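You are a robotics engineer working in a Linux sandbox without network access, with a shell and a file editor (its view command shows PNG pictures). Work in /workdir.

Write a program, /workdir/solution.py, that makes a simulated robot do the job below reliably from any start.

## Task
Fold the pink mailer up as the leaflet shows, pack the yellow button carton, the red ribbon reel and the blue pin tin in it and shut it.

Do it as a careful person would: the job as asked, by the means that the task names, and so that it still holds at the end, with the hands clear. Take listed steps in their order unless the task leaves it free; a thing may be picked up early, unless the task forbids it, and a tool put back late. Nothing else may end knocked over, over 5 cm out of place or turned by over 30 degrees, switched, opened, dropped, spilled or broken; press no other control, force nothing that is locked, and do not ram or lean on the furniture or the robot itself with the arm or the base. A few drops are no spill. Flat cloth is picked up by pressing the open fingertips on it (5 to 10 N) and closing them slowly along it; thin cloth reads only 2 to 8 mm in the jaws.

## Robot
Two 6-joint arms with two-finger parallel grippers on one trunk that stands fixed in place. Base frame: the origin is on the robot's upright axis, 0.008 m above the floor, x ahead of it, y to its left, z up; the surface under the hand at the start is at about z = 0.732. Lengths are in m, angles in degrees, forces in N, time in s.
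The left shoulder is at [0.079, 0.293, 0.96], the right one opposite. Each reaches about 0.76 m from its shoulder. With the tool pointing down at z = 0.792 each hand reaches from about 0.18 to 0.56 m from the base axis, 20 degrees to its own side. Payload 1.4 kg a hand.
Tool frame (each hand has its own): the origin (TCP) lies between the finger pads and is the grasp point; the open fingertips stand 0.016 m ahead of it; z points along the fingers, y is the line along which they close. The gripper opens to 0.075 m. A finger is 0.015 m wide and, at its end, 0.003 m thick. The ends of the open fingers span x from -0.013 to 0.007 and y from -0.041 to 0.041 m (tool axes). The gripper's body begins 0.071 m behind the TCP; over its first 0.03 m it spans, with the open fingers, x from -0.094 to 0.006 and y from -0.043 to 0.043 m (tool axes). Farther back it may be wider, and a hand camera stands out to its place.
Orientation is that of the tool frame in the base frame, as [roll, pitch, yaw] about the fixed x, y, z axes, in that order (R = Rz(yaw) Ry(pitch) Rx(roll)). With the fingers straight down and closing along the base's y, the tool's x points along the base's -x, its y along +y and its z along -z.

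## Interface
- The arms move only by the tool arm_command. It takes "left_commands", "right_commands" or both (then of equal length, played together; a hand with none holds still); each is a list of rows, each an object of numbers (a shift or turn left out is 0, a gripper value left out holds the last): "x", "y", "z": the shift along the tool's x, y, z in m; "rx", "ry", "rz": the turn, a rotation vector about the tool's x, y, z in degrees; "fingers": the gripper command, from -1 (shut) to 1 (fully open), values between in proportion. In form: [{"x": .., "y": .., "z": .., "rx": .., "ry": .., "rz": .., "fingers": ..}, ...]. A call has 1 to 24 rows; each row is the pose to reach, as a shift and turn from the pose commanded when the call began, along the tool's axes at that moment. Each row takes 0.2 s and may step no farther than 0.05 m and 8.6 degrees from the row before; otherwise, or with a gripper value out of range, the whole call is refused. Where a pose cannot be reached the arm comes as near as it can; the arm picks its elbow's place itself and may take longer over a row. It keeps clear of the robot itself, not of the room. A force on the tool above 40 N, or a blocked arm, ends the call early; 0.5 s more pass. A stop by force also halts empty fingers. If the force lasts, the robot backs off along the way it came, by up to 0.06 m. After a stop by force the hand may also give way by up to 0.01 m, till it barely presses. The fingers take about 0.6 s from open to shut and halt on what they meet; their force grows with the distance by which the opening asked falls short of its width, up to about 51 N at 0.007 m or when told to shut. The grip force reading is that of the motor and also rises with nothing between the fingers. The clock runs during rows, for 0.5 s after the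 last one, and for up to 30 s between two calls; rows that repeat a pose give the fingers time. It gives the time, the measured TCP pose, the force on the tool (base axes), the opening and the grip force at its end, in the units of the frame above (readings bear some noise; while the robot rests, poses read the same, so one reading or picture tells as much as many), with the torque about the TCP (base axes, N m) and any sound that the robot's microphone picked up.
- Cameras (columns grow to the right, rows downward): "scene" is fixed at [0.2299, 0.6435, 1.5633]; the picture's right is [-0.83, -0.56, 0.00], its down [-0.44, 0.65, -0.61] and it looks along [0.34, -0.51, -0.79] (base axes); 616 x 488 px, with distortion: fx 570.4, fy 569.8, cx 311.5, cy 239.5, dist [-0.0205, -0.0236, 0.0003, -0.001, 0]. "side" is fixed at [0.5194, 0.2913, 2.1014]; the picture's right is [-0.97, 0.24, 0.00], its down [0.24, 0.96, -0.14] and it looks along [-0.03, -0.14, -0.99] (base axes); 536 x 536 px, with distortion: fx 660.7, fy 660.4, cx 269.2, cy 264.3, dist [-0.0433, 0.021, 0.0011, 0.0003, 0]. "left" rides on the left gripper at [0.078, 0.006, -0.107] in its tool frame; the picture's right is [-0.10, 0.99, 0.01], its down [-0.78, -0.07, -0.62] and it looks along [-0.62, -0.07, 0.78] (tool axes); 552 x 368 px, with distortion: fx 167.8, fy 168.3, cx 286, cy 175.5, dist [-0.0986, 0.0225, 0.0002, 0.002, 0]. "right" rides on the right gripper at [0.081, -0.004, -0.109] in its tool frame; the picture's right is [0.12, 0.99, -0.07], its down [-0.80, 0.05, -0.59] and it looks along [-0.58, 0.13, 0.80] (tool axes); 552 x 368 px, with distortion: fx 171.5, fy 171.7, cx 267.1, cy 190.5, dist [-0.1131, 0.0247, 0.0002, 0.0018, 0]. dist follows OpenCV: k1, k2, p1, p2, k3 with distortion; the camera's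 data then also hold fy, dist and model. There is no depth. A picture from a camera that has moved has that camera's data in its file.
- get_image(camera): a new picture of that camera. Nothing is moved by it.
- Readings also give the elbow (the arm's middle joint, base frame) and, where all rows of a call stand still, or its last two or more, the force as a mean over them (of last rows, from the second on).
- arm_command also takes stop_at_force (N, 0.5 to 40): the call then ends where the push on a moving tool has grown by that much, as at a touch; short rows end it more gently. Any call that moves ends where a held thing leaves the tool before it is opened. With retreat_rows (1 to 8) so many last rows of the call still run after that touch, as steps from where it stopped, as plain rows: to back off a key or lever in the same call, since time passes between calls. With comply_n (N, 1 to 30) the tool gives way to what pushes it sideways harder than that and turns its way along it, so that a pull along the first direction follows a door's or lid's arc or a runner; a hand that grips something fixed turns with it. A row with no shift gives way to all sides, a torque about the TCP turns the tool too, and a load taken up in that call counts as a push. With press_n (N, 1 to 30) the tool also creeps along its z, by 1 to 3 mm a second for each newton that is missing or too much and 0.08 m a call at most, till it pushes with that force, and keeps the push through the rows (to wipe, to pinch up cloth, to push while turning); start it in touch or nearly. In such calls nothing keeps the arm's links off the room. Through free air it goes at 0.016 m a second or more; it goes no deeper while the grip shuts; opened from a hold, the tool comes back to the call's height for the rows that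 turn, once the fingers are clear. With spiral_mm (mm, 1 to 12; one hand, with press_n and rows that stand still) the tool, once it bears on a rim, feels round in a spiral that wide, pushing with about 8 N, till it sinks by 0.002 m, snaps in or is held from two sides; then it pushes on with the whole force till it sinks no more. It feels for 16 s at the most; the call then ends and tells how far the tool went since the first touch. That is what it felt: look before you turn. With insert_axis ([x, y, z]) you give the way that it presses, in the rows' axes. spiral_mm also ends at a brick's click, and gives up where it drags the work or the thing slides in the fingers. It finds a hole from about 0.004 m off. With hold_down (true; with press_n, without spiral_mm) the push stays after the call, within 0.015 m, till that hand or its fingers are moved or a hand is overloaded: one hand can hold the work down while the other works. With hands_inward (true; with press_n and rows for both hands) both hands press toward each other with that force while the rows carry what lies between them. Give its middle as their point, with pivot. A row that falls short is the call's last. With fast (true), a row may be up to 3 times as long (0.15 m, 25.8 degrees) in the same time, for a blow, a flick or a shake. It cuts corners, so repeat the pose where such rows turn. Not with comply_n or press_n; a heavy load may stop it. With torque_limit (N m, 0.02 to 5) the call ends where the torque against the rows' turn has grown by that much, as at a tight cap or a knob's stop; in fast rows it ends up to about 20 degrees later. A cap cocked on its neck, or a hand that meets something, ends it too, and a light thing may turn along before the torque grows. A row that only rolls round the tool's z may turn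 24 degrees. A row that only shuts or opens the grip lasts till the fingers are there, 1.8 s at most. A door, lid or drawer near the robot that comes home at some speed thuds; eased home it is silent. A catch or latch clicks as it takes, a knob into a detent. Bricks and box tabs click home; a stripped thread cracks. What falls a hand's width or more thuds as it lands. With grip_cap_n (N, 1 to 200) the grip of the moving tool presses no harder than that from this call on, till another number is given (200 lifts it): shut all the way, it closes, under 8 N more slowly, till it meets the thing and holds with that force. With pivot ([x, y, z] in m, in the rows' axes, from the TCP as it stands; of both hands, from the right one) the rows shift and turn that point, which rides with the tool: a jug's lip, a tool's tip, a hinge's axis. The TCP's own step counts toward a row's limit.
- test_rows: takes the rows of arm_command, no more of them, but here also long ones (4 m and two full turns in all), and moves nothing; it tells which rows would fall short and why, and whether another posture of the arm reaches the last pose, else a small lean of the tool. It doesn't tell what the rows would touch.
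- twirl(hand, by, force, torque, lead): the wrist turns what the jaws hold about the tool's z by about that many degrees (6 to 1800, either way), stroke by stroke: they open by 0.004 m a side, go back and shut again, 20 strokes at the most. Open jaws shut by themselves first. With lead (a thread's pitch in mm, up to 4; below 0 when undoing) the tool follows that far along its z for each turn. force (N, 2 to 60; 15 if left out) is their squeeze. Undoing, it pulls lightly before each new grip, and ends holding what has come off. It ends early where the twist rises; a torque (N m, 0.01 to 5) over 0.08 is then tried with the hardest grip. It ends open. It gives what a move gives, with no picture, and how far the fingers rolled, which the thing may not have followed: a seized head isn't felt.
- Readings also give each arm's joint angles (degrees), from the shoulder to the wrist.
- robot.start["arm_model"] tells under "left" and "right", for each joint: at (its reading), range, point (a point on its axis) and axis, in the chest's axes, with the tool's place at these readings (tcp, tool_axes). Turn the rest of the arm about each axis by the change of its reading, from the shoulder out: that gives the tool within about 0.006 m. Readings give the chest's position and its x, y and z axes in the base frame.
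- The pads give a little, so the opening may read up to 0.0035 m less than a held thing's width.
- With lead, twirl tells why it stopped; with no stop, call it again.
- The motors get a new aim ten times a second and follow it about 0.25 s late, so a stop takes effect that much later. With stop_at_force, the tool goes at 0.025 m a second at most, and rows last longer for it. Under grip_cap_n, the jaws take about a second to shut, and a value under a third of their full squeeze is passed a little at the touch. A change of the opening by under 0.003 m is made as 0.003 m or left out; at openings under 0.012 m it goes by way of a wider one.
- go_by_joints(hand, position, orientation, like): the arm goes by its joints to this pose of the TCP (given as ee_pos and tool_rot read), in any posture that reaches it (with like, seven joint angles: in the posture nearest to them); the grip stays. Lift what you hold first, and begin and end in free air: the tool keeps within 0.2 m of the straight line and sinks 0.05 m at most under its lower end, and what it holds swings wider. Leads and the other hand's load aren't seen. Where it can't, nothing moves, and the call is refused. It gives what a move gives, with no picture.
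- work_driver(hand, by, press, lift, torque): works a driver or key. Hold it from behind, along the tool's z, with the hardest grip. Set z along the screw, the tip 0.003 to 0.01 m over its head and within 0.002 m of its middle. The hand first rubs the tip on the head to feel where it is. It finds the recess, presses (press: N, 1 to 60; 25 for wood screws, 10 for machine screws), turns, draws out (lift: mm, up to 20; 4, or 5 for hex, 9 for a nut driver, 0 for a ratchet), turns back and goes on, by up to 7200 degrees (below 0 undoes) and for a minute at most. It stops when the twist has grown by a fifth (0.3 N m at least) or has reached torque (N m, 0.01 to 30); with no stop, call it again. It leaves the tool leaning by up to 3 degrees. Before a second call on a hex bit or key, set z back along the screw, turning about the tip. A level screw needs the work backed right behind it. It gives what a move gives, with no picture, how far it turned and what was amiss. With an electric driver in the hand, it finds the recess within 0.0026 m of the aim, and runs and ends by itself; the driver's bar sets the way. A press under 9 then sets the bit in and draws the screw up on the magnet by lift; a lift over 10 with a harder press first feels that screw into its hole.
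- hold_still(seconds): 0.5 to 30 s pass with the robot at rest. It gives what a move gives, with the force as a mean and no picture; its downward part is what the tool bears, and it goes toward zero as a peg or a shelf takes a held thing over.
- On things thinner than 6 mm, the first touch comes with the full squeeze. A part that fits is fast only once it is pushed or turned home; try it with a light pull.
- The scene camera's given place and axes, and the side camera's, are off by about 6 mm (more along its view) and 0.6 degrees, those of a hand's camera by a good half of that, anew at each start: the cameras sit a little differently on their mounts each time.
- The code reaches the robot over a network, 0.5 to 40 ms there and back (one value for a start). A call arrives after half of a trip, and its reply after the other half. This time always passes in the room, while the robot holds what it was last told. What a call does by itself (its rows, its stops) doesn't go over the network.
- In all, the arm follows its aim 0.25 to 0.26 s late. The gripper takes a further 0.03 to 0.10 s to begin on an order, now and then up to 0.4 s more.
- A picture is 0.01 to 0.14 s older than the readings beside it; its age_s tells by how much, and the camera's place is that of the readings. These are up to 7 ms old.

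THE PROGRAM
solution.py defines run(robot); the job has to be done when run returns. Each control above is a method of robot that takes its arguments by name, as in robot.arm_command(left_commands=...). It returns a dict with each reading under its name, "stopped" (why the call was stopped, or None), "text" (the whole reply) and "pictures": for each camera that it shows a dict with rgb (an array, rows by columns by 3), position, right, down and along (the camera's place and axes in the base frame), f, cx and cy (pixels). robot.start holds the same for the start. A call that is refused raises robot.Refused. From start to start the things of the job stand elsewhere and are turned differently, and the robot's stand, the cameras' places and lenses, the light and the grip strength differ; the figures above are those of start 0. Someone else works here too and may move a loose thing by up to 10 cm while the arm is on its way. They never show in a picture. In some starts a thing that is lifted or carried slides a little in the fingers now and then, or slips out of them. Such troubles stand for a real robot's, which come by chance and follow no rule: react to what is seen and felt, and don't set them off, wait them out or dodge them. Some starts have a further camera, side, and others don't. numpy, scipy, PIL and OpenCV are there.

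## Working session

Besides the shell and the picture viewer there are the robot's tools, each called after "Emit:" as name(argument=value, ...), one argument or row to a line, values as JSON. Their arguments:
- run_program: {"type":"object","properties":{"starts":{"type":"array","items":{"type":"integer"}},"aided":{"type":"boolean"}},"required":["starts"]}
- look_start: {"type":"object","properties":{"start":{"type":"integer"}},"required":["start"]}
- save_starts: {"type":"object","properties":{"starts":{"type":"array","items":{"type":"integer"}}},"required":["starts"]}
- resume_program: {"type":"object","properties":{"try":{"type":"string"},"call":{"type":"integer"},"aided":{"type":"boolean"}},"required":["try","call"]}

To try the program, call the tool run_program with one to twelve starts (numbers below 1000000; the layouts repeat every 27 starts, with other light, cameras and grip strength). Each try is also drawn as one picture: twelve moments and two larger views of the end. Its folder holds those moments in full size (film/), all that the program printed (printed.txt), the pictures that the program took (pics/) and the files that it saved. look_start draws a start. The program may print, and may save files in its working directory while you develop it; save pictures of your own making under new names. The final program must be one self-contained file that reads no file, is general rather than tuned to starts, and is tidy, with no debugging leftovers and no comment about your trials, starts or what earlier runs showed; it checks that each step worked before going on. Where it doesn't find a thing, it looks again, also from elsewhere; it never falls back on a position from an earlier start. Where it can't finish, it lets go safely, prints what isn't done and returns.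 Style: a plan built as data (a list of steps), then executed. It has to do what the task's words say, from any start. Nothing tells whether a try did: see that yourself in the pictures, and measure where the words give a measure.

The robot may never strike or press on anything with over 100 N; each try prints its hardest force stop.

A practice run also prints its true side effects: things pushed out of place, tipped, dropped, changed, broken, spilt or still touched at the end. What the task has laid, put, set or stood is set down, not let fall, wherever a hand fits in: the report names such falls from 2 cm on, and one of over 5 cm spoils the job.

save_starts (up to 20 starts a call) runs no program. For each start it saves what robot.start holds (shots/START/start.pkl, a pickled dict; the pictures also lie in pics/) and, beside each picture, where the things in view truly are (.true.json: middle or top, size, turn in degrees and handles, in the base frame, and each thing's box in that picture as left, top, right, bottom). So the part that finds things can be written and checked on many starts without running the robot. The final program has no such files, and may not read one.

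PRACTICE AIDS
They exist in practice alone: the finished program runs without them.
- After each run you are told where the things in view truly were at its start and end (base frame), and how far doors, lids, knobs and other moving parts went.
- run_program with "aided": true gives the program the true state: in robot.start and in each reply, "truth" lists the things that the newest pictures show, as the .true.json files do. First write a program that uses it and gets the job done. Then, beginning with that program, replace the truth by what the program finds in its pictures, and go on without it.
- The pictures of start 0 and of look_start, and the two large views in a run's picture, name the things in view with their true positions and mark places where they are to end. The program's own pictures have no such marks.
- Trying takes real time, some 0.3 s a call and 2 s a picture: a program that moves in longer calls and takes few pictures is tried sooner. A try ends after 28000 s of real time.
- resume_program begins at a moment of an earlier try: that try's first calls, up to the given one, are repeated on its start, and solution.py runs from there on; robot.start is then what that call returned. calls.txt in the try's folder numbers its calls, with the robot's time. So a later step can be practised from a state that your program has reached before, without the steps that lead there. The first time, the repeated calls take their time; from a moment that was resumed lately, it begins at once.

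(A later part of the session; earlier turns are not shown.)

Emit:
run_program(
  starts=[5,8,15,23,13,19,2,21,18,9,26,14],
  aided=true,
)

```text
start 5: the program ran to its end; ended at 751 s after 621 calls; force stops 0; side effects: none; picture: runs/109_start5/film.png
truly, at the start (base frame, m): pink mailer middle [0.387, 0.133, 0.736], turned -100.0 degrees; yellow button carton middle [0.31, -0.183, 0.751], turned -65.0 degrees; pink mailer inside top [0.391, 0.132, 0.737], turned -100.0 degrees; red ribbon reel middle [0.465, -0.143, 0.752], turned 70.0 degrees; blue pin tin middle [0.367, -0.157, 0.75], turned 99.0 degrees; pink mailer front wall middle [0.299, 0.149, 0.736], turned to 0.0 degrees (shut 90.0, open 0.0); pink mailer right front ear middle [0.279, 0.035, 0.736], turned to -0.0 degrees (shut 90.0, open 0.0); pink mailer right outer wall middle [0.365, 0.01, 0.736], turned to -0.0 degrees (shut 90.0, open 0.0); pink mailer left front ear middle [0.321, 0.264, 0.736], turned to -0.0 degrees (shut 90.0, open 0.0); pink mailer right wall top middle [0.359, -0.024, 0.736], turned to 0.0 degrees (shut 90.0, open 0.0); pink mailer back wall middle [0.477, 0.117, 0.736], turned to -0.0 degrees (shut 90.0, open 0.0); pink mailer left outer wall middle [0.41, 0.256, 0.736], turned to -0.0 degrees (shut 90.0, open 0.0); notions board middle [0.382, -0.157, 0.739], turned 110.0 degrees; pink mailer right inner wall middle [0.353, -0.058, 0.736], turned to 0.0 degrees (shut 90.0, open 0.0); pink mailer right back ear middle [0.454, 0.003, 0.736], turned to 0.0 degrees (shut 90.0, open 0.0); pink mailer left wall top middle [0.416, 0.29, 0.736], turned to 0.0 degrees (shut 90.0, open 0.0)
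truly, at the end (base frame, m): pink mailer middle [0.386, 0.062, 0.736], turned -86.0 degrees; yellow button carton middle [0.311, -0.184, 0.751], turned -66.0 degrees; pink mailer inside top [0.39, 0.062, 0.737], turned -86.0 degrees; red ribbon reel middle [0.465, -0.143, 0.752], turned 70.0 degrees; blue pin tin middle [0.367, -0.157, 0.75], turned 99.0 degrees; pink mailer left lid wing middle [0.439, 0.171, 0.857], turned to 0.1 degrees (shut 90.0, open 0.0); pink mailer left wall top middle [0.381, 0.152, 0.799], turned to 92.9 degrees (shut 90.0, open 0.0); notions board middle [0.382, -0.157, 0.739], turned 110.0 degrees; pink mailer left outer wall middle [0.381, 0.155, 0.768], turned to 89.6 degrees (shut 90.0, open 0.0); pink mailer left inner wall middle [0.381, 0.148, 0.767], turned to 86.5 degrees (shut 90.0, open 0.0); pink mailer right wall top middle [0.392, -0.028, 0.799], turned to 92.8 degrees (shut 90.0, open 0.0); pink mailer right front ear middle [0.359, -0.03, 0.766], turned to 89.5 degrees (shut 90.0, open 0.0); pink mailer right lid wing middle [0.452, -0.04, 0.857], turned to 0.1 degrees (shut 90.0, open 0.0); pink mailer right outer wall middle [0.392, -0.032, 0.768], turned to 89.6 degrees (shut 90.0, open 0.0); pink mailer right inner wall middle [0.392, -0.024, 0.767], turned to 86.5 degrees (shut 90.0, open 0.0); pink mailer lid middle [0.446, 0.065, 0.856], turned to 0.6 degrees (shut 90.0, open 0.0)
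truly, parts that move: pink mailer front wall turns from 90 (shut) to 0 (open) degrees: 0 at the start, 0 to 138.1 on the way, 90.2 at the end; pink mailer right front ear turns from 90 (shut) to 0 (open) degrees: -0 at the start, -6.8 to 151.2 on the way, 89.5 at the end; pink mailer right outer wall turns from 90 (shut) to 0 (open) degrees: -0 at the start, -0 to 90.5 on the way, 89.6 at the end; pink mailer left front ear turns from 90 (shut) to 0 (open) degrees: -0 at the start, -6.8 to 146.3 on the way, 89.5 at the end; pink mailer right wall top turns from 90 (shut) to 0 (open) degrees: 0 at the start, 0 to 96.8 on the way, 92.8 at the end; pink mailer back wall turns from 90 (shut) to 0 (open) degrees: -0 at the start, -0 to 142.9 on the way, 89.4 at the end; pink mailer left outer wall turns from 90 (shut) to 0 (open) degrees: -0 at the start, -0 to 90.5 on the way, 89.6 at the end; pink mailer right inner wall turns from 90 (shut) to 0 (open) degrees: 0 at the start, 0 to 102.8 on the way, 86.5 at the end
lift the front wall off the table: the front crease stands at 5 degrees
pack the yellow button carton: the yellow button carton had to be moved first
pack the yellow button carton: the yellow button carton had to be moved first
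pack the yellow button carton: the yellow button carton had to be moved first
pack the yellow button carton: the yellow button carton had to be moved first
pack the yellow button carton: the yellow button carton had to be moved first
pack the yellow button carton: the yellow button carton had to be moved first
pack the yellow button carton: the yellow button carton had to be moved first
pack the yellow button carton: the yellow button carton had to be moved first

start 8: the program ran to its end; ended at 253 s after 242 calls; force stops 0; side effects: none; picture: runs/109_start8/film.png
truly, at the start (base frame, m): pink mailer middle [0.358, 0.214, 0.735], turned -111.0 degrees; yellow button carton middle [0.476, -0.058, 0.749], turned 56.0 degrees; pink mailer inside top [0.362, 0.212, 0.736], turned -111.0 degrees; red ribbon reel middle [0.314, -0.066, 0.75], turned 148.0 degrees; blue pin tin middle [0.384, -0.085, 0.749], turned 109.0 degrees; notions board middle [0.389, -0.067, 0.737], turned -87.0 degrees; pink mailer right inner wall middle [0.288, 0.033, 0.735], turned to 0.0 degrees (shut 90.0, open 0.0); pink mailer right front ear middle [0.233, 0.138, 0.735], turned to -0.0 degrees (shut 90.0, open 0.0); pink mailer front wall middle [0.274, 0.247, 0.735], turned to 0.0 degrees (shut 90.0, open 0.0); pink mailer right outer wall middle [0.313, 0.097, 0.735], turned to -0.0 degrees (shut 90.0, open 0.0); pink mailer right wall top middle [0.3, 0.065, 0.735], turned to 0.0 degrees (shut 90.0, open 0.0); pink mailer right back ear middle [0.399, 0.073, 0.735], turned to 0.0 degrees (shut 90.0, open 0.0); pink mailer back wall middle [0.443, 0.181, 0.735], turned to -0.0 degrees (shut 90.0, open 0.0); pink mailer left front ear middle [0.317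, 0.355, 0.735], turned to -0.0 degrees (shut 90.0, open 0.0); pink mailer right lid wing middle [0.488, 0.05, 0.735], turned to 0.0 degrees (shut 90.0, open 0.0); pink mailer left outer wall middle [0.404, 0.33, 0.735], turned to -0.0 degrees (shut 90.0, open 0.0)
truly, at the end (base frame, m): pink mailer middle [0.369, 0.242, 0.763], turned -91.0 degrees; yellow button carton middle [0.476, -0.058, 0.749], turned 56.0 degrees; pink mailer inside top [0.373, 0.242, 0.763], turned -91.0 degrees; red ribbon reel middle [0.314, -0.066, 0.75], turned 148.0 degrees; blue pin tin middle [0.384, -0.085, 0.749], turned 109.0 degrees; pink mailer left front ear middle [0.328, 0.359, 0.821], turned to 0.3 degrees (shut 90.0, open 0.0); pink mailer left inner wall middle [0.374, 0.436, 0.764], turned to -0.0 degrees (shut 90.0, open 0.0); pink mailer right inner wall middle [0.364, 0.048, 0.764], turned to -0.0 degrees (shut 90.0, open 0.0); pink mailer left wall top middle [0.373, 0.402, 0.764], turned to 0.1 degrees (shut 90.0, open 0.0); pink mailer left outer wall middle [0.372, 0.367, 0.763], turned to 0.2 degrees (shut 90.0, open 0.0); pink mailer right wall top middle [0.365, 0.082, 0.764], turned to 0.1 degrees (shut 90.0, open 0.0); pink mailer right front ear middle [0.321, 0.127, 0.821], turned to -0.4 degrees (shut 90.0, open 0.0); pink mailer right outer wall middle [0.366, 0.117, 0.763], turned to 0.2 degrees (shut 90.0, open 0.0); notions board middle [0.389, -0.067, 0.737], turned -87.0 degrees; pink mailer left back ear middle [0.454, 0.356, 0.736], turned to 0.5 degrees (shut 90.0, open 0.0); pink mailer right back ear middle [0.448, 0.124, 0.735], turned to 0.2 degrees (shut 90.0, open 0.0)
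truly, parts that move: pink mailer right inner wall turns from 90 (shut) to 0 (open) degrees: 0 at the start, 0 to 0 on the way, -0 at the end; pink mailer right front ear turns from 90 (shut) to 0 (open) degrees: -0 at the start, -13.7 to -0 on the way, -0.4 at the end; pink mailer front wall turns from 90 (shut) to 0 (open) degrees: 0 at the start, 0 to 141.4 on the way, 75.1 at the end; pink mailer right outer wall turns from 90 (shut) to 0 (open) degrees: -0 at the start, -0 to 0.5 on the way, 0.2 at the end; pink mailer right wall top turns from 90 (shut) to 0 (open) degrees: 0 at the start, 0 to 0.1 on the way, 0.1 at the end; pink mailer right back ear turns from 90 (shut) to 0 (open) degrees: 0 at the start, 0 to 0.2 on the way, 0.2 at the end; pink mailer back wall turns from 90 (shut) to 0 (open) degrees: -0 at the start, -0 to 67 on the way, 28.8 at the end; pink mailer left front ear turns from 90 (shut) to 0 (open) degrees: -0 at the start, -13.7 to 0.3 on the way, 0.3 at the end
slide the blank within reach: the blank did not slide all the way
fold the back wall up: the mailer is not in sight
fold the back wall up: the mailer is not in sight

start 15: the program ran to its end; ended at 623 s after 574 calls; force stops 0; side effects: notions mailer front is still touched; notions mailer left front ear is still touched; picture: runs/109_start15/film.png
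truly, at the start (base frame, m): pink mailer middle [0.366, 0.208, 0.732], turned -79.0 degrees; yellow button carton middle [0.532, -0.127, 0.747], turned -68.0 degrees; pink mailer inside top [0.37, 0.209, 0.733], turned -79.0 degrees; red ribbon reel middle [0.347, -0.077, 0.747], turned -166.0 degrees; blue pin tin middle [0.413, -0.114, 0.747], turned 1.0 degrees; notions board middle [0.443, -0.107, 0.734], turned -100.0 degrees; pink mailer right inner wall middle [0.404, 0.017, 0.732], turned to 0.0 degrees (shut 90.0, open 0.0); pink mailer front wall middle [0.278, 0.19, 0.732], turned to 0.0 degrees (shut 90.0, open 0.0); pink mailer right front ear middle [0.301, 0.076, 0.732], turned to -0.0 degrees (shut 90.0, open 0.0); pink mailer right wall top middle [0.397, 0.051, 0.732], turned to 0.0 degrees (shut 90.0, open 0.0); pink mailer right outer wall middle [0.391, 0.085, 0.732], turned to -0.0 degrees (shut 90.0, open 0.0); pink mailer left front ear middle [0.256, 0.304, 0.732], turned to -0.0 degrees (shut 90.0, open 0.0); pink mailer back wall middle [0.455, 0.226, 0.732], turned to -0.0 degrees (shut 90.0, open 0.0); pink mailer left outer wall middle [0.342, 0.33, 0.732], turned to -0.0 degrees (shut 90.0, open 0.0); pink mailer right back ear middle [0.476, 0.111, 0.732], turned to 0.0 degrees (shut 90.0, open 0.0); pink mailer left wall top middle [0.335, 0.365, 0.732], turned to 0.0 degrees (shut 90.0, open 0.0)
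truly, at the end (base frame, m): pink mailer middle [0.42, 0.109, 0.732], turned -79.0 degrees; yellow button carton middle [0.531, -0.141, 0.747], turned -57.0 degrees; pink mailer inside top [0.424, 0.11, 0.733], turned -79.0 degrees; red ribbon reel middle [0.341, -0.117, 0.747], turned -158.0 degrees; blue pin tin middle [0.413, -0.145, 0.747], turned 10.0 degrees; pink mailer left front ear middle [0.342, 0.213, 0.762], turned to 4.7 degrees (shut 90.0, open 0.0); pink mailer left outer wall middle [0.397, 0.232, 0.732], turned to 0.6 degrees (shut 90.0, open 0.0); pink mailer front wall middle [0.362, 0.098, 0.763], turned to 89.2 degrees (shut 90.0, open 0.0); pink mailer right lid wing middle [0.51, 0.019, 0.852], turned to 0.2 degrees (shut 90.0, open 0.0); pink mailer left back ear middle [0.439, 0.207, 0.765], turned to 83.7 degrees (shut 90.0, open 0.0); pink mailer left wall top middle [0.39, 0.266, 0.733], turned to 1.2 degrees (shut 90.0, open 0.0); pink mailer left inner wall middle [0.384, 0.3, 0.734], turned to 0.8 degrees (shut 90.0, open 0.0); pink mailer right front ear middle [0.404, 0.006, 0.762], turned to 70.0 degrees (shut 90.0, open 0.0); pink mailer right back ear middle [0.474, 0.025, 0.765], turned to 84.1 degrees (shut 90.0, open 0.0); pink mailer right inner wall middle [0.456, -0.081, 0.739], turned to 1.9 degrees (shut 90.0, open 0.0); pink mailer right wall top middle [0.45, -0.048, 0.735], turned to 1.9 degrees (shut 90.0, open 0.0)
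truly, parts that move: pink mailer right inner wall turns from 90 (shut) to 0 (open) degrees: 0 at the start, -1.1 to 2.1 on the way, 1.9 at the end; pink mailer front wall turns from 90 (shut) to 0 (open) degrees: 0 at the start, 0 to 142.9 on the way, 89.2 at the end; pink mailer right front ear turns from 90 (shut) to 0 (open) degrees: -0 at the start, -17.9 to 149.4 on the way, 70 at the end; pink mailer right wall top turns from 90 (shut) to 0 (open) degrees: 0 at the start, -2 to 2 on the way, 1.9 at the end; pink mailer right outer wall turns from 90 (shut) to 0 (open) degrees: -0 at the start, -8 to 3.1 on the way, 2.9 at the end; pink mailer left front ear turns from 90 (shut) to 0 (open) degrees: -0 at the start, -17.9 to 145 on the way, 4.7 at the end; pink mailer back wall turns from 90 (shut) to 0 (open) degrees: -0 at the start, -0 to 142.8 on the way, 82.5 at the end; pink mailer left outer wall turns from 90 (shut) to 0 (open) degrees: -0 at the start, -0 to 2.5 on the way, 0.6 at the end
lift the front wall off the table: the front crease stands at -0 degrees
lift the front wall off the table: the front crease stands at -0 degrees
lift the front wall off the table: the front crease stands at 1 degrees
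lift the front wall off the table: the front crease stands at 2 degrees
roll the right wall over: the right outer crease stands at 1 degrees
roll the right wall over: the right outer crease stands at 4 degrees

start 23: the program ran to its end; ended at 920 s after 763 calls; force stops 0; side effects: none; picture: runs/109_start23/film.png
truly, at the start (base frame, m): pink mailer middle [0.468, 0.202, 0.746], turned -60.0 degrees; yellow button carton middle [0.589, -0.066, 0.76], turned 69.0 degrees; pink mailer inside top [0.472, 0.204, 0.747], turned -60.0 degrees; red ribbon reel middle [0.389, -0.115, 0.762], turned 117.0 degrees; blue pin tin middle [0.493, -0.114, 0.761], turned -36.0 degrees; pink mailer left front ear middle [0.333, 0.258, 0.746], turned to -0.0 degrees (shut 90.0, open 0.0); pink mailer left outer wall middle [0.406, 0.31, 0.746], turned to -0.0 degrees (shut 90.0, open 0.0); pink mailer left wall top middle [0.388, 0.34, 0.746], turned to 0.0 degrees (shut 90.0, open 0.0); pink mailer front wall middle [0.39, 0.157, 0.746], turned to 0.0 degrees (shut 90.0, open 0.0); pink mailer left inner wall middle [0.371, 0.37, 0.746], turned to 0.0 degrees (shut 90.0, open 0.0); pink mailer left back ear middle [0.487, 0.347, 0.746], turned to 0.0 degrees (shut 90.0, open 0.0); pink mailer back wall middle [0.547, 0.248, 0.746], turned to -0.0 degrees (shut 90.0, open 0.0); pink mailer right front ear middle [0.449, 0.057, 0.746], turned to -0.0 degrees (shut 90.0, open 0.0); pink mailer right outer wall middle [0.531, 0.094, 0.746], turned to -0.0 degrees (shut 90.0, open 0.0); pink mailer left lid wing middle [0.571, 0.384, 0.746], turned to 0.0 degrees (shut 90.0, open 0.0); pink mailer lid middle [0.624, 0.292, 0.746], turned to -0.0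 degrees (shut 90.0, open 0.0)
truly, at the end (base frame, m): pink mailer right wall top middle [0.406, 0.007, 0.809], turned to 92.7 degrees (shut 90.0, open 0.0); pink mailer left wall top middle [0.41, 0.188, 0.809], turned to 92.8 degrees (shut 90.0, open 0.0); pink mailer right outer wall middle [0.405, 0.004, 0.778], turned to 89.6 degrees (shut 90.0, open 0.0); pink mailer right lid wing middle [0.407, 0.015, 0.783], turned to 89.8 degrees (shut 90.0, open 0.0); pink mailer right inner wall middle [0.406, 0.011, 0.778], turned to 86.6 degrees (shut 90.0, open 0.0); pink mailer left outer wall middle [0.41, 0.191, 0.778], turned to 89.6 degrees (shut 90.0, open 0.0); pink mailer left inner wall middle [0.41, 0.184, 0.778], turned to 86.5 degrees (shut 90.0, open 0.0); pink mailer left lid wing middle [0.411, 0.178, 0.783], turned to 92.1 degrees (shut 90.0, open 0.0); notions board middle [0.496, -0.085, 0.749], turned -82.0 degrees; pink mailer lid middle [0.409, 0.097, 0.807], turned to 91.5 degrees (shut 90.0, open 0.0); pink mailer back wall middle [0.466, 0.096, 0.778], turned to 90.8 degrees (shut 90.0, open 0.0); pink mailer tuck flap middle [0.352, 0.099, 0.776], turned to 88.1 degrees (shut 90.0, open 0.0); pink mailer front wall middle [0.349, 0.099, 0.777], turned to 89.4 degrees (shut 90.0, open 0.0); small yellow t-shirt middle [0.522, 0.703, 0.779], its own corners (two of the hem, then the upper outer ends) [[0.49, 0.692, 0.757], [0.516, 0.685, 0.75], [0.58, 0.617, 0.75], [0.495, 0.803, 0.75]], the middle of its top edge [0.566, 0.72, 0.75], 21% lying open; washing tub middle [0.521, 0.705, 0.788], turned -90.0 degrees
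truly, parts that move: pink mailer left front ear turns from 90 (shut) to 0 (open) degrees: -0 at the start, -12.6 to 146.8 on the way, 89.5 at the end; pink mailer left outer wall turns from 90 (shut) to 0 (open) degrees: -0 at the start, -0 to 90.5 on the way, 89.6 at the end; pink mailer left wall top turns from 90 (shut) to 0 (open) degrees: 0 at the start, 0 to 98.5 on the way, 92.8 at the end; pink mailer front wall turns from 90 (shut) to 0 (open) degrees: 0 at the start, 0 to 140.9 on the way, 89.4 at the end; pink mailer left inner wall turns from 90 (shut) to 0 (open) degrees: 0 at the start, 0 to 101.1 on the way, 86.5 at the end; pink mailer left back ear turns from 90 (shut) to 0 (open) degrees: 0 at the start, -13.5 to 145.7 on the way, 89.5 at the end; pink mailer back wall turns from 90 (shut) to 0 (open) degrees: -0 at the start, -0 to 142.5 on the way, 90.8 at the end; pink mailer right front ear turns from 90 (shut) to 0 (open) degrees: -0 at the start, -12.6 to 148.7 on the way, 89.5 at the end

start 13: the program ran to its end; ended at 943 s after 783 calls; force stops 0; side effects: none; picture: runs/109_start13/film.png
truly, at the start (base frame, m): pink mailer middle [0.364, 0.246, 0.732], turned -93.0 degrees; yellow button carton middle [0.498, -0.085, 0.749], turned 118.0 degrees; pink mailer inside top [0.368, 0.246, 0.734], turned -93.0 degrees; red ribbon reel middle [0.328, -0.121, 0.748], turned -120.0 degrees; blue pin tin middle [0.395, -0.131, 0.749], turned 71.0 degrees; notions board middle [0.409, -0.105, 0.736], turned -78.0 degrees; pink mailer right inner wall middle [0.352, 0.052, 0.732], turned to 0.0 degrees (shut 90.0, open 0.0); pink mailer front wall middle [0.274, 0.251, 0.732], turned to 0.0 degrees (shut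 90.0, open 0.0); pink mailer right outer wall middle [0.356, 0.121, 0.732], turned to -0.0 degrees (shut 90.0, open 0.0); pink mailer right wall top middle [0.354, 0.086, 0.732], turned to 0.0 degrees (shut 90.0, open 0.0); pink mailer right front ear middle [0.268, 0.135, 0.732], turned to -0.0 degrees (shut 90.0, open 0.0); pink mailer back wall middle [0.454, 0.241, 0.732], turned to -0.0 degrees (shut 90.0, open 0.0); pink mailer right back ear middle [0.446, 0.125, 0.732], turned to 0.0 degrees (shut 90.0, open 0.0); pink mailer left front ear middle [0.281, 0.367, 0.732], turned to -0.0 degrees (shut 90.0, open 0.0); pink mailer left outer wall middle [0.371, 0.371, 0.732], turned to -0.0 degrees (shut 90.0, open 0.0); pink mailer left back ear middle [0.459, 0.357, 0.732], turned to 0.0 degrees (shut 90.0, open 0.0)
truly, at the end (base frame, m): pink mailer right wall top middle [0.371, -0.014, 0.795], turned to 92.8 degrees (shut 90.0, open 0.0); notions board middle [0.409, -0.105, 0.736], turned -78.0 degrees; pink mailer left wall top middle [0.359, 0.166, 0.795], turned to 93.7 degrees (shut 90.0, open 0.0); pink mailer right outer wall middle [0.371, -0.017, 0.764], turned to 89.6 degrees (shut 90.0, open 0.0); pink mailer right lid wing middle [0.372, -0.005, 0.77], turned to 91.8 degrees (shut 90.0, open 0.0); pink mailer right inner wall middle [0.371, -0.01, 0.764], turned to 86.6 degrees (shut 90.0, open 0.0); pink mailer left outer wall middle [0.359, 0.169, 0.764], turned to 89.6 degrees (shut 90.0, open 0.0); pink mailer left lid wing middle [0.36, 0.157, 0.77], turned to 92.4 degrees (shut 90.0, open 0.0); pink mailer left inner wall middle [0.359, 0.162, 0.764], turned to 85.6 degrees (shut 90.0, open 0.0); pink mailer lid middle [0.366, 0.076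, 0.793], turned to 91.5 degrees (shut 90.0, open 0.0); pink mailer back wall middle [0.423, 0.08, 0.764], turned to 90.8 degrees (shut 90.0, open 0.0); pink mailer tuck flap middle [0.309, 0.072, 0.763], turned to 88.1 degrees (shut 90.0, open 0.0); pink mailer front wall middle [0.306, 0.072, 0.763], turned to 89.4 degrees (shut 90.0, open 0.0); open mailing box middle [0.652, 0.594, 0.793], turned -161.0 degrees; small yellow t-shirt middle [0.388, 0.7, 0.765], its own corners (two of the hem, then the upper outer ends) [[0.357, 0.687, 0.743], [0.383, 0.682, 0.736], [0.453, 0.619, 0.736], [0.353, 0.798, 0.736]], the middle of its top edge [0.43, 0.721, 0.736], 21% lying open; washing tub middle [0.387, 0.702, 0.775], turned -86.0 degrees
truly, parts that move: pink mailer right inner wall turns from 90 (shut) to 0 (open) degrees: 0 at the start, 0 to 103.1 on the way, 86.6 at the end; pink mailer front wall turns from 90 (shut) to 0 (open) degrees: 0 at the start, 0 to 141.7 on the way, 89.4 at the end; pink mailer right outer wall turns from 90 (shut) to 0 (open) degrees: -0 at the start, -0 to 90.4 on the way, 89.6 at the end; pink mailer right wall top turns from 90 (shut) to 0 (open) degrees: 0 at the start, 0 to 97.6 on the way, 92.8 at the end; pink mailer right front ear turns from 90 (shut) to 0 (open) degrees: -0 at the start, -14.2 to 153.6 on the way, 89.5 at the end; pink mailer back wall turns from 90 (shut) to 0 (open) degrees: -0 at the start, -0 to 144 on the way, 90.8 at the end; pink mailer right back ear turns from 90 (shut) to 0 (open) degrees: 0 at the start, -18.1 to 146.4 on the way, 89.5 at the end; pink mailer left front ear turns from 90 (shut) to 0 (open) degrees: -0 at the start, -14.2 to 150.1 on the way, 89.5 at the end
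slide the blank within reach: the blank did not slide all the way
lift the front wall off the table: the front crease stands at 3 degrees

start 19: the program ran to its end; ended at 855 s after 676 calls; force stops 0; side effects: ml buttons was dropped, not set down; yellow button carton was let fall 9 cm into its place; picture: runs/109_start19/film.png
truly, at the start (base frame, m): pink mailer middle [0.379, 0.203, 0.746], turned -102.0 degrees; yellow button carton middle [0.596, -0.03, 0.763], turned 18.0 degrees; pink mailer inside top [0.382, 0.202, 0.748], turned -102.0 degrees; red ribbon reel middle [0.409, -0.075, 0.762], turned 75.0 degrees; blue pin tin middle [0.482, -0.056, 0.762], turned -34.0 degrees; pink mailer right inner wall middle [0.339, 0.013, 0.746], turned to 0.0 degrees (shut 90.0, open 0.0); pink mailer right wall top middle [0.346, 0.046, 0.746], turned to 0.0 degrees (shut 90.0, open 0.0); pink mailer right outer wall middle [0.353, 0.08, 0.746], turned to -0.0 degrees (shut 90.0, open 0.0); pink mailer front wall middle [0.29, 0.221, 0.746], turned to 0.0 degrees (shut 90.0, open 0.0); pink mailer right front ear middle [0.267, 0.107, 0.746], turned to -0.0 degrees (shut 90.0, open 0.0); notions board middle [0.506, -0.058, 0.75], turned -74.0 degrees; pink mailer right back ear middle [0.442, 0.071, 0.746], turned to 0.0 degrees (shut 90.0, open 0.0); pink mailer left front ear middle [0.315, 0.335, 0.746], turned to -0.0 degrees (shut 90.0, open 0.0); pink mailer back wall middle [0.467, 0.184, 0.746], turned to -0.0 degrees (shut 90.0, open 0.0); pink mailer left outer wall middle [0.404, 0.325, 0.746], turned to -0.0 degrees (shut 90.0, open 0.0); pink mailer right lid wing middle [0.533, 0.063, 0.746], turned to 0.0 degrees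 (shut 90.0, open 0.0)
truly, at the end (base frame, m): pink mailer middle [0.272, 0.268, 0.746], turned -163.0 degrees; yellow button carton middle [0.283, 0.134, 0.753], turned -53.0 degrees; pink mailer inside top [0.273, 0.264, 0.748], turned -163.0 degrees; red ribbon reel middle [0.409, -0.075, 0.762], turned 75.0 degrees; blue pin tin middle [0.482, -0.056, 0.762], turned -34.0 degrees; pink mailer left lid wing middle [0.389, 0.245, 0.868], turned to 0.0 degrees (shut 90.0, open 0.0); pink mailer left wall top middle [0.358, 0.294, 0.809], turned to 93.6 degrees (shut 90.0, open 0.0); pink mailer tuck flap middle [0.287, 0.217, 0.952], turned to -1.1 degrees (shut 90.0, open 0.0); pink mailer left outer wall middle [0.361, 0.295, 0.778], turned to 89.6 degrees (shut 90.0, open 0.0); pink mailer lid middle [0.288, 0.215, 0.867], turned to 1.4 degrees (shut 90.0, open 0.0); pink mailer left inner wall middle [0.355, 0.293, 0.778], turned to 85.7 degrees (shut 90.0, open 0.0); pink mailer right lid wing middle [0.187, 0.185, 0.868], turned to 0.9 degrees (shut 90.0, open 0.0); pink mailer back wall middle [0.289, 0.212, 0.778], turned to 90.8 degrees (shut 90.0, open 0.0); pink mailer front wall middle [0.255, 0.325, 0.778], turned to 90.2 degrees (shut 90.0, open 0.0); pink mailer right wall top middle [0.186, 0.242, 0.809], turned to 92.5 degrees (shut 90.0, open 0.0); pink mailer right inner wall middle [0.189, 0.243, 0.778], turned to 86.9 degrees (shut 90.0, open 0.0)
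truly, parts that move: pink mailer right inner wall turns from 90 (shut) to 0 (open) degrees: 0 at the start, 0 to 110.5 on the way, 86.9 at the end; pink mailer right wall top turns from 90 (shut) to 0 (open) degrees: 0 at the start, 0 to 93.6 on the way, 92.5 at the end; pink mailer right outer wall turns from 90 (shut) to 0 (open) degrees: -0 at the start, -0.1 to 90.4 on the way, 89.6 at the end; pink mailer front wall turns from 90 (shut) to 0 (open) degrees: 0 at the start, 0 to 140.9 on the way, 90.2 at the end; pink mailer right front ear turns from 90 (shut) to 0 (open) degrees: -0 at the start, -12.6 to 149.8 on the way, 89.5 at the end; pink mailer right back ear turns from 90 (shut) to 0 (open) degrees: 0 at the start, -11.6 to 142.2 on the way, 89.5 at the end; pink mailer left front ear turns from 90 (shut) to 0 (open) degrees: -0 at the start, -12.6 to 149.2 on the way, 89.5 at the end; pink mailer back wall turns from 90 (shut) to 0 (open) degrees: -0 at the start, -0 to 141.6 on the way, 90.8 at the end
pack the yellow button carton: right hand out of reach, approached as far as the arm can
pack the yellow button carton: the right hand cannot reach that far
pack the yellow button carton: the right hand cannot reach that far
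pack the yellow button carton: the right hand cannot reach that far
pack the yellow button carton: the right hand cannot reach that far
pack the yellow button carton: the right hand cannot reach that far
pack the yellow button carton: the right hand cannot reach that far
pack the yellow button carton: the right hand cannot reach that far

start 2: the program ran to its end; ended at 691 s after 604 calls; force stops 1, the hardest at 82 N; side effects: none; picture: runs/109_start2/film.png
truly, at the start (base frame, m): pink mailer middle [0.405, 0.257, 0.737], turned -59.0 degrees; yellow button carton middle [0.556, -0.042, 0.752], turned 140.0 degrees; pink mailer inside top [0.409, 0.259, 0.738], turned -59.0 degrees; red ribbon reel middle [0.399, -0.123, 0.753], turned -167.0 degrees; blue pin tin middle [0.475, -0.063, 0.752], turned -76.0 degrees; pink mailer front wall middle [0.328, 0.21, 0.737], turned to 0.0 degrees (shut 90.0, open 0.0); pink mailer left front ear middle [0.269, 0.311, 0.737], turned to -0.0 degrees (shut 90.0, open 0.0); pink mailer left outer wall middle [0.341, 0.364, 0.737], turned to -0.0 degrees (shut 90.0, open 0.0); pink mailer left wall top middle [0.323, 0.394, 0.737], turned to 0.0 degrees (shut 90.0, open 0.0); pink mailer left inner wall middle [0.305, 0.423, 0.737], turned to 0.0 degrees (shut 90.0, open 0.0); pink mailer right front ear middle [0.389, 0.111, 0.737], turned to -0.0 degrees (shut 90.0, open 0.0); pink mailer back wall middle [0.483, 0.304, 0.737], turned to -0.0 degrees (shut 90.0, open 0.0); pink mailer left back ear middle [0.422, 0.402, 0.737], turned to 0.0 degrees (shut 90.0, open 0.0); pink mailer right outer wall middle [0.47, 0.15, 0.737], turned to -0.0 degrees (shut 90.0, open 0.0); pink mailer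 right wall top middle [0.488, 0.12, 0.737], turned to 0.0 degrees (shut 90.0, open 0.0); pink mailer right back ear middle [0.542, 0.203, 0.737], turned to 0.0 degrees (shut 90.0, open 0.0)
truly, at the end (base frame, m): pink mailer middle [0.366, 0.147, 0.796], turned -101.0 degrees; yellow button carton middle [0.544, -0.051, 0.752], turned 139.0 degrees; pink mailer inside top [0.368, 0.147, 0.792], turned -101.0 degrees; red ribbon reel middle [0.399, -0.123, 0.753], turned -167.0 degrees; blue pin tin middle [0.475, -0.063, 0.752], turned -76.0 degrees; pink mailer left outer wall middle [0.415, 0.233, 0.796], turned to 89.6 degrees (shut 90.0, open 0.0); pink mailer left inner wall middle [0.413, 0.226, 0.796], turned to 86.5 degrees (shut 90.0, open 0.0); pink mailer left wall top middle [0.445, 0.224, 0.796], turned to 92.8 degrees (shut 90.0, open 0.0); pink mailer front wall middle [0.397, 0.141, 0.855], turned to 90.4 degrees (shut 90.0, open 0.0); notions board middle [0.489, -0.079, 0.74], turned -66.0 degrees; pink mailer right wall top middle [0.412, 0.047, 0.796], turned to 92.7 degrees (shut 90.0, open 0.0); pink mailer right outer wall middle [0.38, 0.049, 0.796], turned to 89.6 degrees (shut 90.0, open 0.0); pink mailer right inner wall middle [0.382, 0.056, 0.796], turned to 86.6 degrees (shut 90.0, open 0.0); pink mailer right lid wing middle [0.466, 0.021, 0.737], turned to -0.1 degrees (shut 90.0, open 0.0); pink mailer left lid wing middle [0.505, 0.228, 0.737], turned to -0.1 degrees (shut 90.0, open 0.0); pink mailer back wall middle [0.398, 0.141, 0.737], turned to 90.5 degrees (shut 90.0, open 0.0)
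truly, parts that move: pink mailer front wall turns from 90 (shut) to 0 (open) degrees: 0 at the start, 0 to 141.1 on the way, 90.4 at the end; pink mailer left front ear turns from 90 (shut) to 0 (open) degrees: -0 at the start, -13.1 to 147.6 on the way, 89.5 at the end; pink mailer left outer wall turns from 90 (shut) to 0 (open) degrees: -0 at the start, -0 to 90.5 on the way, 89.6 at the end; pink mailer left wall top turns from 90 (shut) to 0 (open) degrees: 0 at the start, 0 to 98.1 on the way, 92.8 at the end; pink mailer left inner wall turns from 90 (shut) to 0 (open) degrees: 0 at the start, 0 to 102.3 on the way, 86.5 at the end; pink mailer right front ear turns from 90 (shut) to 0 (open) degrees: -0 at the start, -13.1 to 150.2 on the way, 89.5 at the end; pink mailer back wall turns from 90 (shut) to 0 (open) degrees: -0 at the start, -0 to 143.6 on the way, 90.5 at the end; pink mailer left back ear turns from 90 (shut) to 0 (open) degrees: 0 at the start, -17.1 to 148.2 on the way, 89.5 at the end
pack the yellow button carton: stopped in row 2 (right hand): the force on the tool passed its limit at 82 N (the readings are from after the stop); the commanded pose is now the measured one
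pack the yellow button carton: the mailer is not in sight
pack the yellow button carton: the mailer is not in sight
pack the yellow button carton: the mailer is not in sight
pack the yellow button carton: the mailer is not in sight
pack the yellow button carton: the mailer is not in sight
pack the yellow button carton: the mailer is not in sight
pack the yellow button carton: the mailer is not in sight

start 21: the program ran to its end; ended at 505 s after 430 calls; force stops 0; side effects: none; picture: runs/109_start21/film.png
truly, at the start (base frame, m): pink mailer middle [0.468, 0.069, 0.74], turned -80.0 degrees; yellow button carton middle [0.567, -0.22, 0.755], turned 10.0 degrees; pink mailer inside top [0.472, 0.069, 0.741], turned -80.0 degrees; red ribbon reel middle [0.472, -0.22, 0.755], turned -15.0 degrees; blue pin tin middle [0.418, -0.189, 0.756], turned -68.0 degrees; pink mailer left front ear middle [0.36, 0.168, 0.74], turned to -0.0 degrees (shut 90.0, open 0.0); pink mailer front wall middle [0.379, 0.053, 0.74], turned to 0.0 degrees (shut 90.0, open 0.0); pink mailer left outer wall middle [0.446, 0.192, 0.74], turned to -0.0 degrees (shut 90.0, open 0.0); pink mailer left wall top middle [0.44, 0.226, 0.74], turned to 0.0 degrees (shut 90.0, open 0.0); notions board middle [0.489, -0.21, 0.743], turned -91.0 degrees; pink mailer right front ear middle [0.4, -0.061, 0.74], turned to -0.0 degrees (shut 90.0, open 0.0); pink mailer left inner wall middle [0.434, 0.26, 0.74], turned to 0.0 degrees (shut 90.0, open 0.0); pink mailer right inner wall middle [0.502, -0.123, 0.74], turned to 0.0 degrees (shut 90.0, open 0.0); pink mailer right outer wall middle [0.49, -0.054, 0.74], turned to -0.0 degrees (shut 90.0, open 0.0); pink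 mailer left back ear middle [0.536, 0.199, 0.74], turned to 0.0 degrees (shut 90.0, open 0.0); pink mailer back wall middle [0.557, 0.084, 0.74], turned to -0.0 degrees (shut 90.0, open 0.0)
truly, at the end (base frame, m): pink mailer middle [0.429, 0.0, 0.741], turned -86.0 degrees; yellow button carton middle [0.567, -0.22, 0.755], turned 10.0 degrees; pink mailer inside top [0.433, 0.0, 0.743], turned -86.0 degrees; red ribbon reel middle [0.472, -0.22, 0.755], turned -15.0 degrees; blue pin tin middle [0.418, -0.189, 0.756], turned -68.0 degrees; pink mailer right wall top middle [0.436, -0.091, 0.804], turned to 82.0 degrees (shut 90.0, open 0.0); pink mailer right lid wing middle [0.498, -0.102, 0.861], turned to -0.1 degrees (shut 90.0, open 0.0); pink mailer right front ear middle [0.403, -0.093, 0.77], turned to 89.5 degrees (shut 90.0, open 0.0); pink mailer right inner wall middle [0.436, -0.087, 0.773], turned to 97.2 degrees (shut 90.0, open 0.0); pink mailer right outer wall middle [0.436, -0.094, 0.772], turned to 89.6 degrees (shut 90.0, open 0.0); pink mailer lid middle [0.491, 0.003, 0.862], turned to 0.3 degrees (shut 90.0, open 0.0); pink mailer tuck flap middle [0.492, 0.002, 0.947], turned to 0.0 degrees (shut 90.0, open 0.0); pink mailer front wall middle [0.37, -0.005, 0.772], turned to 89.5 degrees (shut 90.0, open 0.0); pink mailer back wall middle [0.489, 0.004, 0.773], turned to 88.7 degrees (shut 90.0, open 0.0); pink mailer left inner wall middle [0.414, 0.194, 0.74], turned to 1.1 degrees (shut 90.0, open 0.0); notions board middle [0.489, -0.21, 0.743], turned -91.0 degrees
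truly, parts that move: pink mailer left front ear turns from 90 (shut) to 0 (open) degrees: -0 at the start, -10.3 to 149.3 on the way, 29.3 at the end; pink mailer front wall turns from 90 (shut) to 0 (open) degrees: 0 at the start, 0 to 139.8 on the way, 89.5 at the end; pink mailer left outer wall turns from 90 (shut) to 0 (open) degrees: -0 at the start, -9 to 7 on the way, -9 at the end; pink mailer left wall top turns from 90 (shut) to 0 (open) degrees: 0 at the start, -1.4 to 1.2 on the way, 1.2 at the end; pink mailer right front ear turns from 90 (shut) to 0 (open) degrees: -0 at the start, -10.3 to 150.4 on the way, 89.5 at the end; pink mailer left inner wall turns from 90 (shut) to 0 (open) degrees: 0 at the start, -1.4 to 1.1 on the way, 1.1 at the end; pink mailer right inner wall turns from 90 (shut) to 0 (open) degrees: 0 at the start, 0 to 104.5 on the way, 97.2 at the end; pink mailer right outer wall turns from 90 (shut) to 0 (open) degrees: -0 at the start, -0 to 90.5 on the way, 89.6 at the end
roll the right wall over: right hand out of reach, approached as far as the arm can
roll the right wall over: the mailer is not in sight

start 18: the program ran to its end; ended at 434 s after 377 calls; force stops 0; side effects: notions mailer left side is still touched; picture: runs/109_start18/film.png
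truly, at the start (base frame, m): pink mailer middle [0.429, 0.195, 0.737], turned -101.0 degrees; yellow button carton middle [0.521, -0.06, 0.752], turned -110.0 degrees; pink mailer inside top [0.433, 0.194, 0.738], turned -101.0 degrees; red ribbon reel middle [0.687, -0.058, 0.753], turned 17.0 degrees; blue pin tin middle [0.616, -0.074, 0.752], turned -102.0 degrees; pink mailer front wall middle [0.341, 0.212, 0.737], turned to 0.0 degrees (shut 90.0, open 0.0); pink mailer right front ear middle [0.319, 0.098, 0.737], turned to -0.0 degrees (shut 90.0, open 0.0); pink mailer right outer wall middle [0.404, 0.072, 0.737], turned to -0.0 degrees (shut 90.0, open 0.0); pink mailer left front ear middle [0.365, 0.326, 0.737], turned to -0.0 degrees (shut 90.0, open 0.0); pink mailer right wall top middle [0.398, 0.038, 0.737], turned to 0.0 degrees (shut 90.0, open 0.0); pink mailer left outer wall middle [0.454, 0.317, 0.737], turned to -0.0 degrees (shut 90.0, open 0.0); pink mailer back wall middle [0.518, 0.177, 0.737], turned to -0.0 degrees (shut 90.0, open 0.0); pink mailer right inner wall middle [0.391, 0.004, 0.737], turned to 0.0 degrees (shut 90.0, open 0.0); pink mailer right back ear middle [0.494, 0.063, 0.737], turned to 0.0 degrees (shut 90.0, open 0.0); pink mailer left wall top middle [0.461, 0.351, 0.737], turned to 0.0 degrees (shut 90.0, open 0.0); pink mailer left back ear middle [0.539, 0.291, 0.737], turned to 0.0 degrees (shut 90.0, open 0.0)
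truly, at the end (base frame, m): pink mailer middle [0.391, 0.143, 0.737], turned -86.0 degrees; yellow button carton middle [0.517, -0.061, 0.752], turned -111.0 degrees; pink mailer inside top [0.395, 0.143, 0.738], turned -86.0 degrees; red ribbon reel middle [0.687, -0.058, 0.753], turned 17.0 degrees; blue pin tin middle [0.616, -0.074, 0.752], turned -102.0 degrees; pink mailer left outer wall middle [0.383, 0.267, 0.737], turned to -0.0 degrees (shut 90.0, open 0.0); pink mailer left wall top middle [0.38, 0.302, 0.737], turned to 0.2 degrees (shut 90.0, open 0.0); pink mailer left inner wall middle [0.378, 0.336, 0.737], turned to -0.0 degrees (shut 90.0, open 0.0); pink mailer left back ear middle [0.43, 0.238, 0.774], turned to 84.5 degrees (shut 90.0, open 0.0); pink mailer left front ear middle [0.318, 0.229, 0.776], turned to 86.6 degrees (shut 90.0, open 0.0); pink mailer right lid wing middle [0.498, 0.044, 0.851], turned to 0.1 degrees (shut 90.0, open 0.0); pink mailer right inner wall middle [0.404, -0.051, 0.737], turned to -0.0 degrees (shut 90.0, open 0.0); pink mailer left lid wing middle [0.483, 0.255, 0.851], turned to 0.1 degrees (shut 90.0, open 0.0); pink mailer right wall top middle [0.402, -0.017, 0.737], turned to 0.5 degrees (shut 90.0, open 0.0); pink mailer back wall middle [0.461, 0.147, 0.767], turned to 70.1 degrees (shut 90.0, open 0.0); pink mailer right back ear middle [0.442, 0.054, 0.774], turned to 84.7 degrees (shut 90.0, open 0.0)
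truly, parts that move: pink mailer front wall turns from 90 (shut) to 0 (open) degrees: 0 at the start, 0 to 143.2 on the way, 36.9 at the end; pink mailer right front ear turns from 90 (shut) to 0 (open) degrees: -0 at the start, -18.8 to -0 on the way, -3.5 at the end; pink mailer right outer wall turns from 90 (shut) to 0 (open) degrees: -0 at the start, -0 to 2.2 on the way, 0 at the end; pink mailer left front ear turns from 90 (shut) to 0 (open) degrees: -0 at the start, -18.8 to 148.8 on the way, 86.6 at the end; pink mailer right wall top turns from 90 (shut) to 0 (open) degrees: 0 at the start, 0 to 0.5 on the way, 0.5 at the end; pink mailer left outer wall turns from 90 (shut) to 0 (open) degrees: -0 at the start, -0 to 0.8 on the way, -0 at the end; pink mailer back wall turns from 90 (shut) to 0 (open) degrees: -0 at the start, -0 to 143.9 on the way, 70.1 at the end; pink mailer right inner wall turns from 90 (shut) to 0 (open) degrees: 0 at the start, 0 to 0 on the way, -0 at the end
fold the right front ear in: the right front ear crease stands at -7 degrees
fold the right front ear in: the right front ear crease stands at -6 degrees

start 9: the program ran to its end; ended at 934 s after 778 calls; force stops 0; side effects: none; picture: runs/109_start9/film.png
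truly, at the start (base frame, m): pink mailer middle [0.43, 0.134, 0.738], turned -87.0 degrees; yellow button carton middle [0.417, -0.137, 0.754], turned 156.0 degrees; pink mailer inside top [0.434, 0.135, 0.74], turned -87.0 degrees; red ribbon reel middle [0.561, -0.151, 0.754], turned 147.0 degrees; blue pin tin middle [0.483, -0.173, 0.754], turned 76.0 degrees; pink mailer front wall middle [0.34, 0.13, 0.738], turned to 0.0 degrees (shut 90.0, open 0.0); pink mailer right front ear middle [0.347, 0.014, 0.738], turned to -0.0 degrees (shut 90.0, open 0.0); pink mailer left front ear middle [0.335, 0.246, 0.738], turned to -0.0 degrees (shut 90.0, open 0.0); pink mailer right outer wall middle [0.436, 0.01, 0.738], turned to -0.0 degrees (shut 90.0, open 0.0); pink mailer right wall top middle [0.438, -0.025, 0.738], turned to 0.0 degrees (shut 90.0, open 0.0); pink mailer left outer wall middle [0.423, 0.259, 0.738], turned to -0.0 degrees (shut 90.0, open 0.0); pink mailer right inner wall middle [0.44, -0.059, 0.738], turned to 0.0 degrees (shut 90.0, open 0.0); pink mailer back wall middle [0.52, 0.139, 0.738], turned to -0.0 degrees (shut 90.0, open 0.0); pink mailer right back ear middle [0.525, 0.023, 0.738], turned to 0.0 degrees (shut 90.0, open 0.0); pink mailer left wall top middle [0.421, 0.294, 0.738], turned to 0.0 degrees (shut 90.0, open 0.0); pink mailer left inner wall middle [0.42, 0.328, 0.738], turned to 0.0 degrees (shut 90.0, open 0.0)
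truly, at the end (base frame, m): pink mailer right wall top middle [0.384, -0.043, 0.801], turned to 92.6 degrees (shut 90.0, open 0.0); pink mailer left wall top middle [0.384, 0.138, 0.801], turned to 92.8 degrees (shut 90.0, open 0.0); pink mailer right outer wall middle [0.384, -0.046, 0.77], turned to 89.6 degrees (shut 90.0, open 0.0); pink mailer left outer wall middle [0.384, 0.141, 0.77], turned to 89.6 degrees (shut 90.0, open 0.0); pink mailer right lid wing middle [0.385, -0.034, 0.776], turned to 90.2 degrees (shut 90.0, open 0.0); pink mailer left lid wing middle [0.385, 0.13, 0.776], turned to 89.7 degrees (shut 90.0, open 0.0); pink mailer right inner wall middle [0.384, -0.039, 0.77], turned to 86.7 degrees (shut 90.0, open 0.0); pink mailer left inner wall middle [0.384, 0.134, 0.77], turned to 86.6 degrees (shut 90.0, open 0.0); notions board middle [0.489, -0.158, 0.741], turned 82.0 degrees; pink mailer lid middle [0.385, 0.047, 0.799], turned to 91.5 degrees (shut 90.0, open 0.0); pink mailer back wall middle [0.443, 0.047, 0.77], turned to 90.8 degrees (shut 90.0, open 0.0); pink mailer tuck flap middle [0.328, 0.047, 0.769], turned to 88.1 degrees (shut 90.0, open 0.0); pink mailer front wall middle [0.325, 0.047, 0.77], turned to 89.4 degrees (shut 90.0, open 0.0); small yellow t-shirt middle [0.483, 0.644, 0.771], its own corners (two of the hem, then the upper outer ends) [[0.45, 0.636, 0.749], [0.475, 0.627, 0.742], [0.533, 0.553, 0.742], [0.465, 0.746, 0.742]], the middle of its top edge [0.528, 0.657, 0.742], 21% lying open; washing tub middle [0.482, 0.646, 0.777], turned -96.0 degrees
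truly, parts that move: pink mailer front wall turns from 90 (shut) to 0 (open) degrees: 0 at the start, 0 to 140 on the way, 89.4 at the end; pink mailer right front ear turns from 90 (shut) to 0 (open) degrees: -0 at the start, -10.7 to 148.5 on the way, 89.5 at the end; pink mailer left front ear turns from 90 (shut) to 0 (open) degrees: -0 at the start, -10.7 to 148.9 on the way, 89.5 at the end; pink mailer right outer wall turns from 90 (shut) to 0 (open) degrees: -0 at the start, -0 to 90.4 on the way, 89.6 at the end; pink mailer right wall top turns from 90 (shut) to 0 (open) degrees: 0 at the start, 0 to 93.9 on the way, 92.6 at the end; pink mailer left outer wall turns from 90 (shut) to 0 (open) degrees: -0 at the start, -0 to 90.4 on the way, 89.6 at the end; pink mailer right inner wall turns from 90 (shut) to 0 (open) degrees: 0 at the start, 0 to 110.5 on the way, 86.7 at the end; pink mailer back wall turns from 90 (shut) to 0 (open) degrees: -0 at the start, -0 to 141.6 on the way, 90.8 at the end
lift the front wall off the table: the front crease stands at 4 degrees

start 26: the program ran to its end; ended at 998 s after 854 calls; force stops 0; side effects: none; picture: runs/109_start26/film.png
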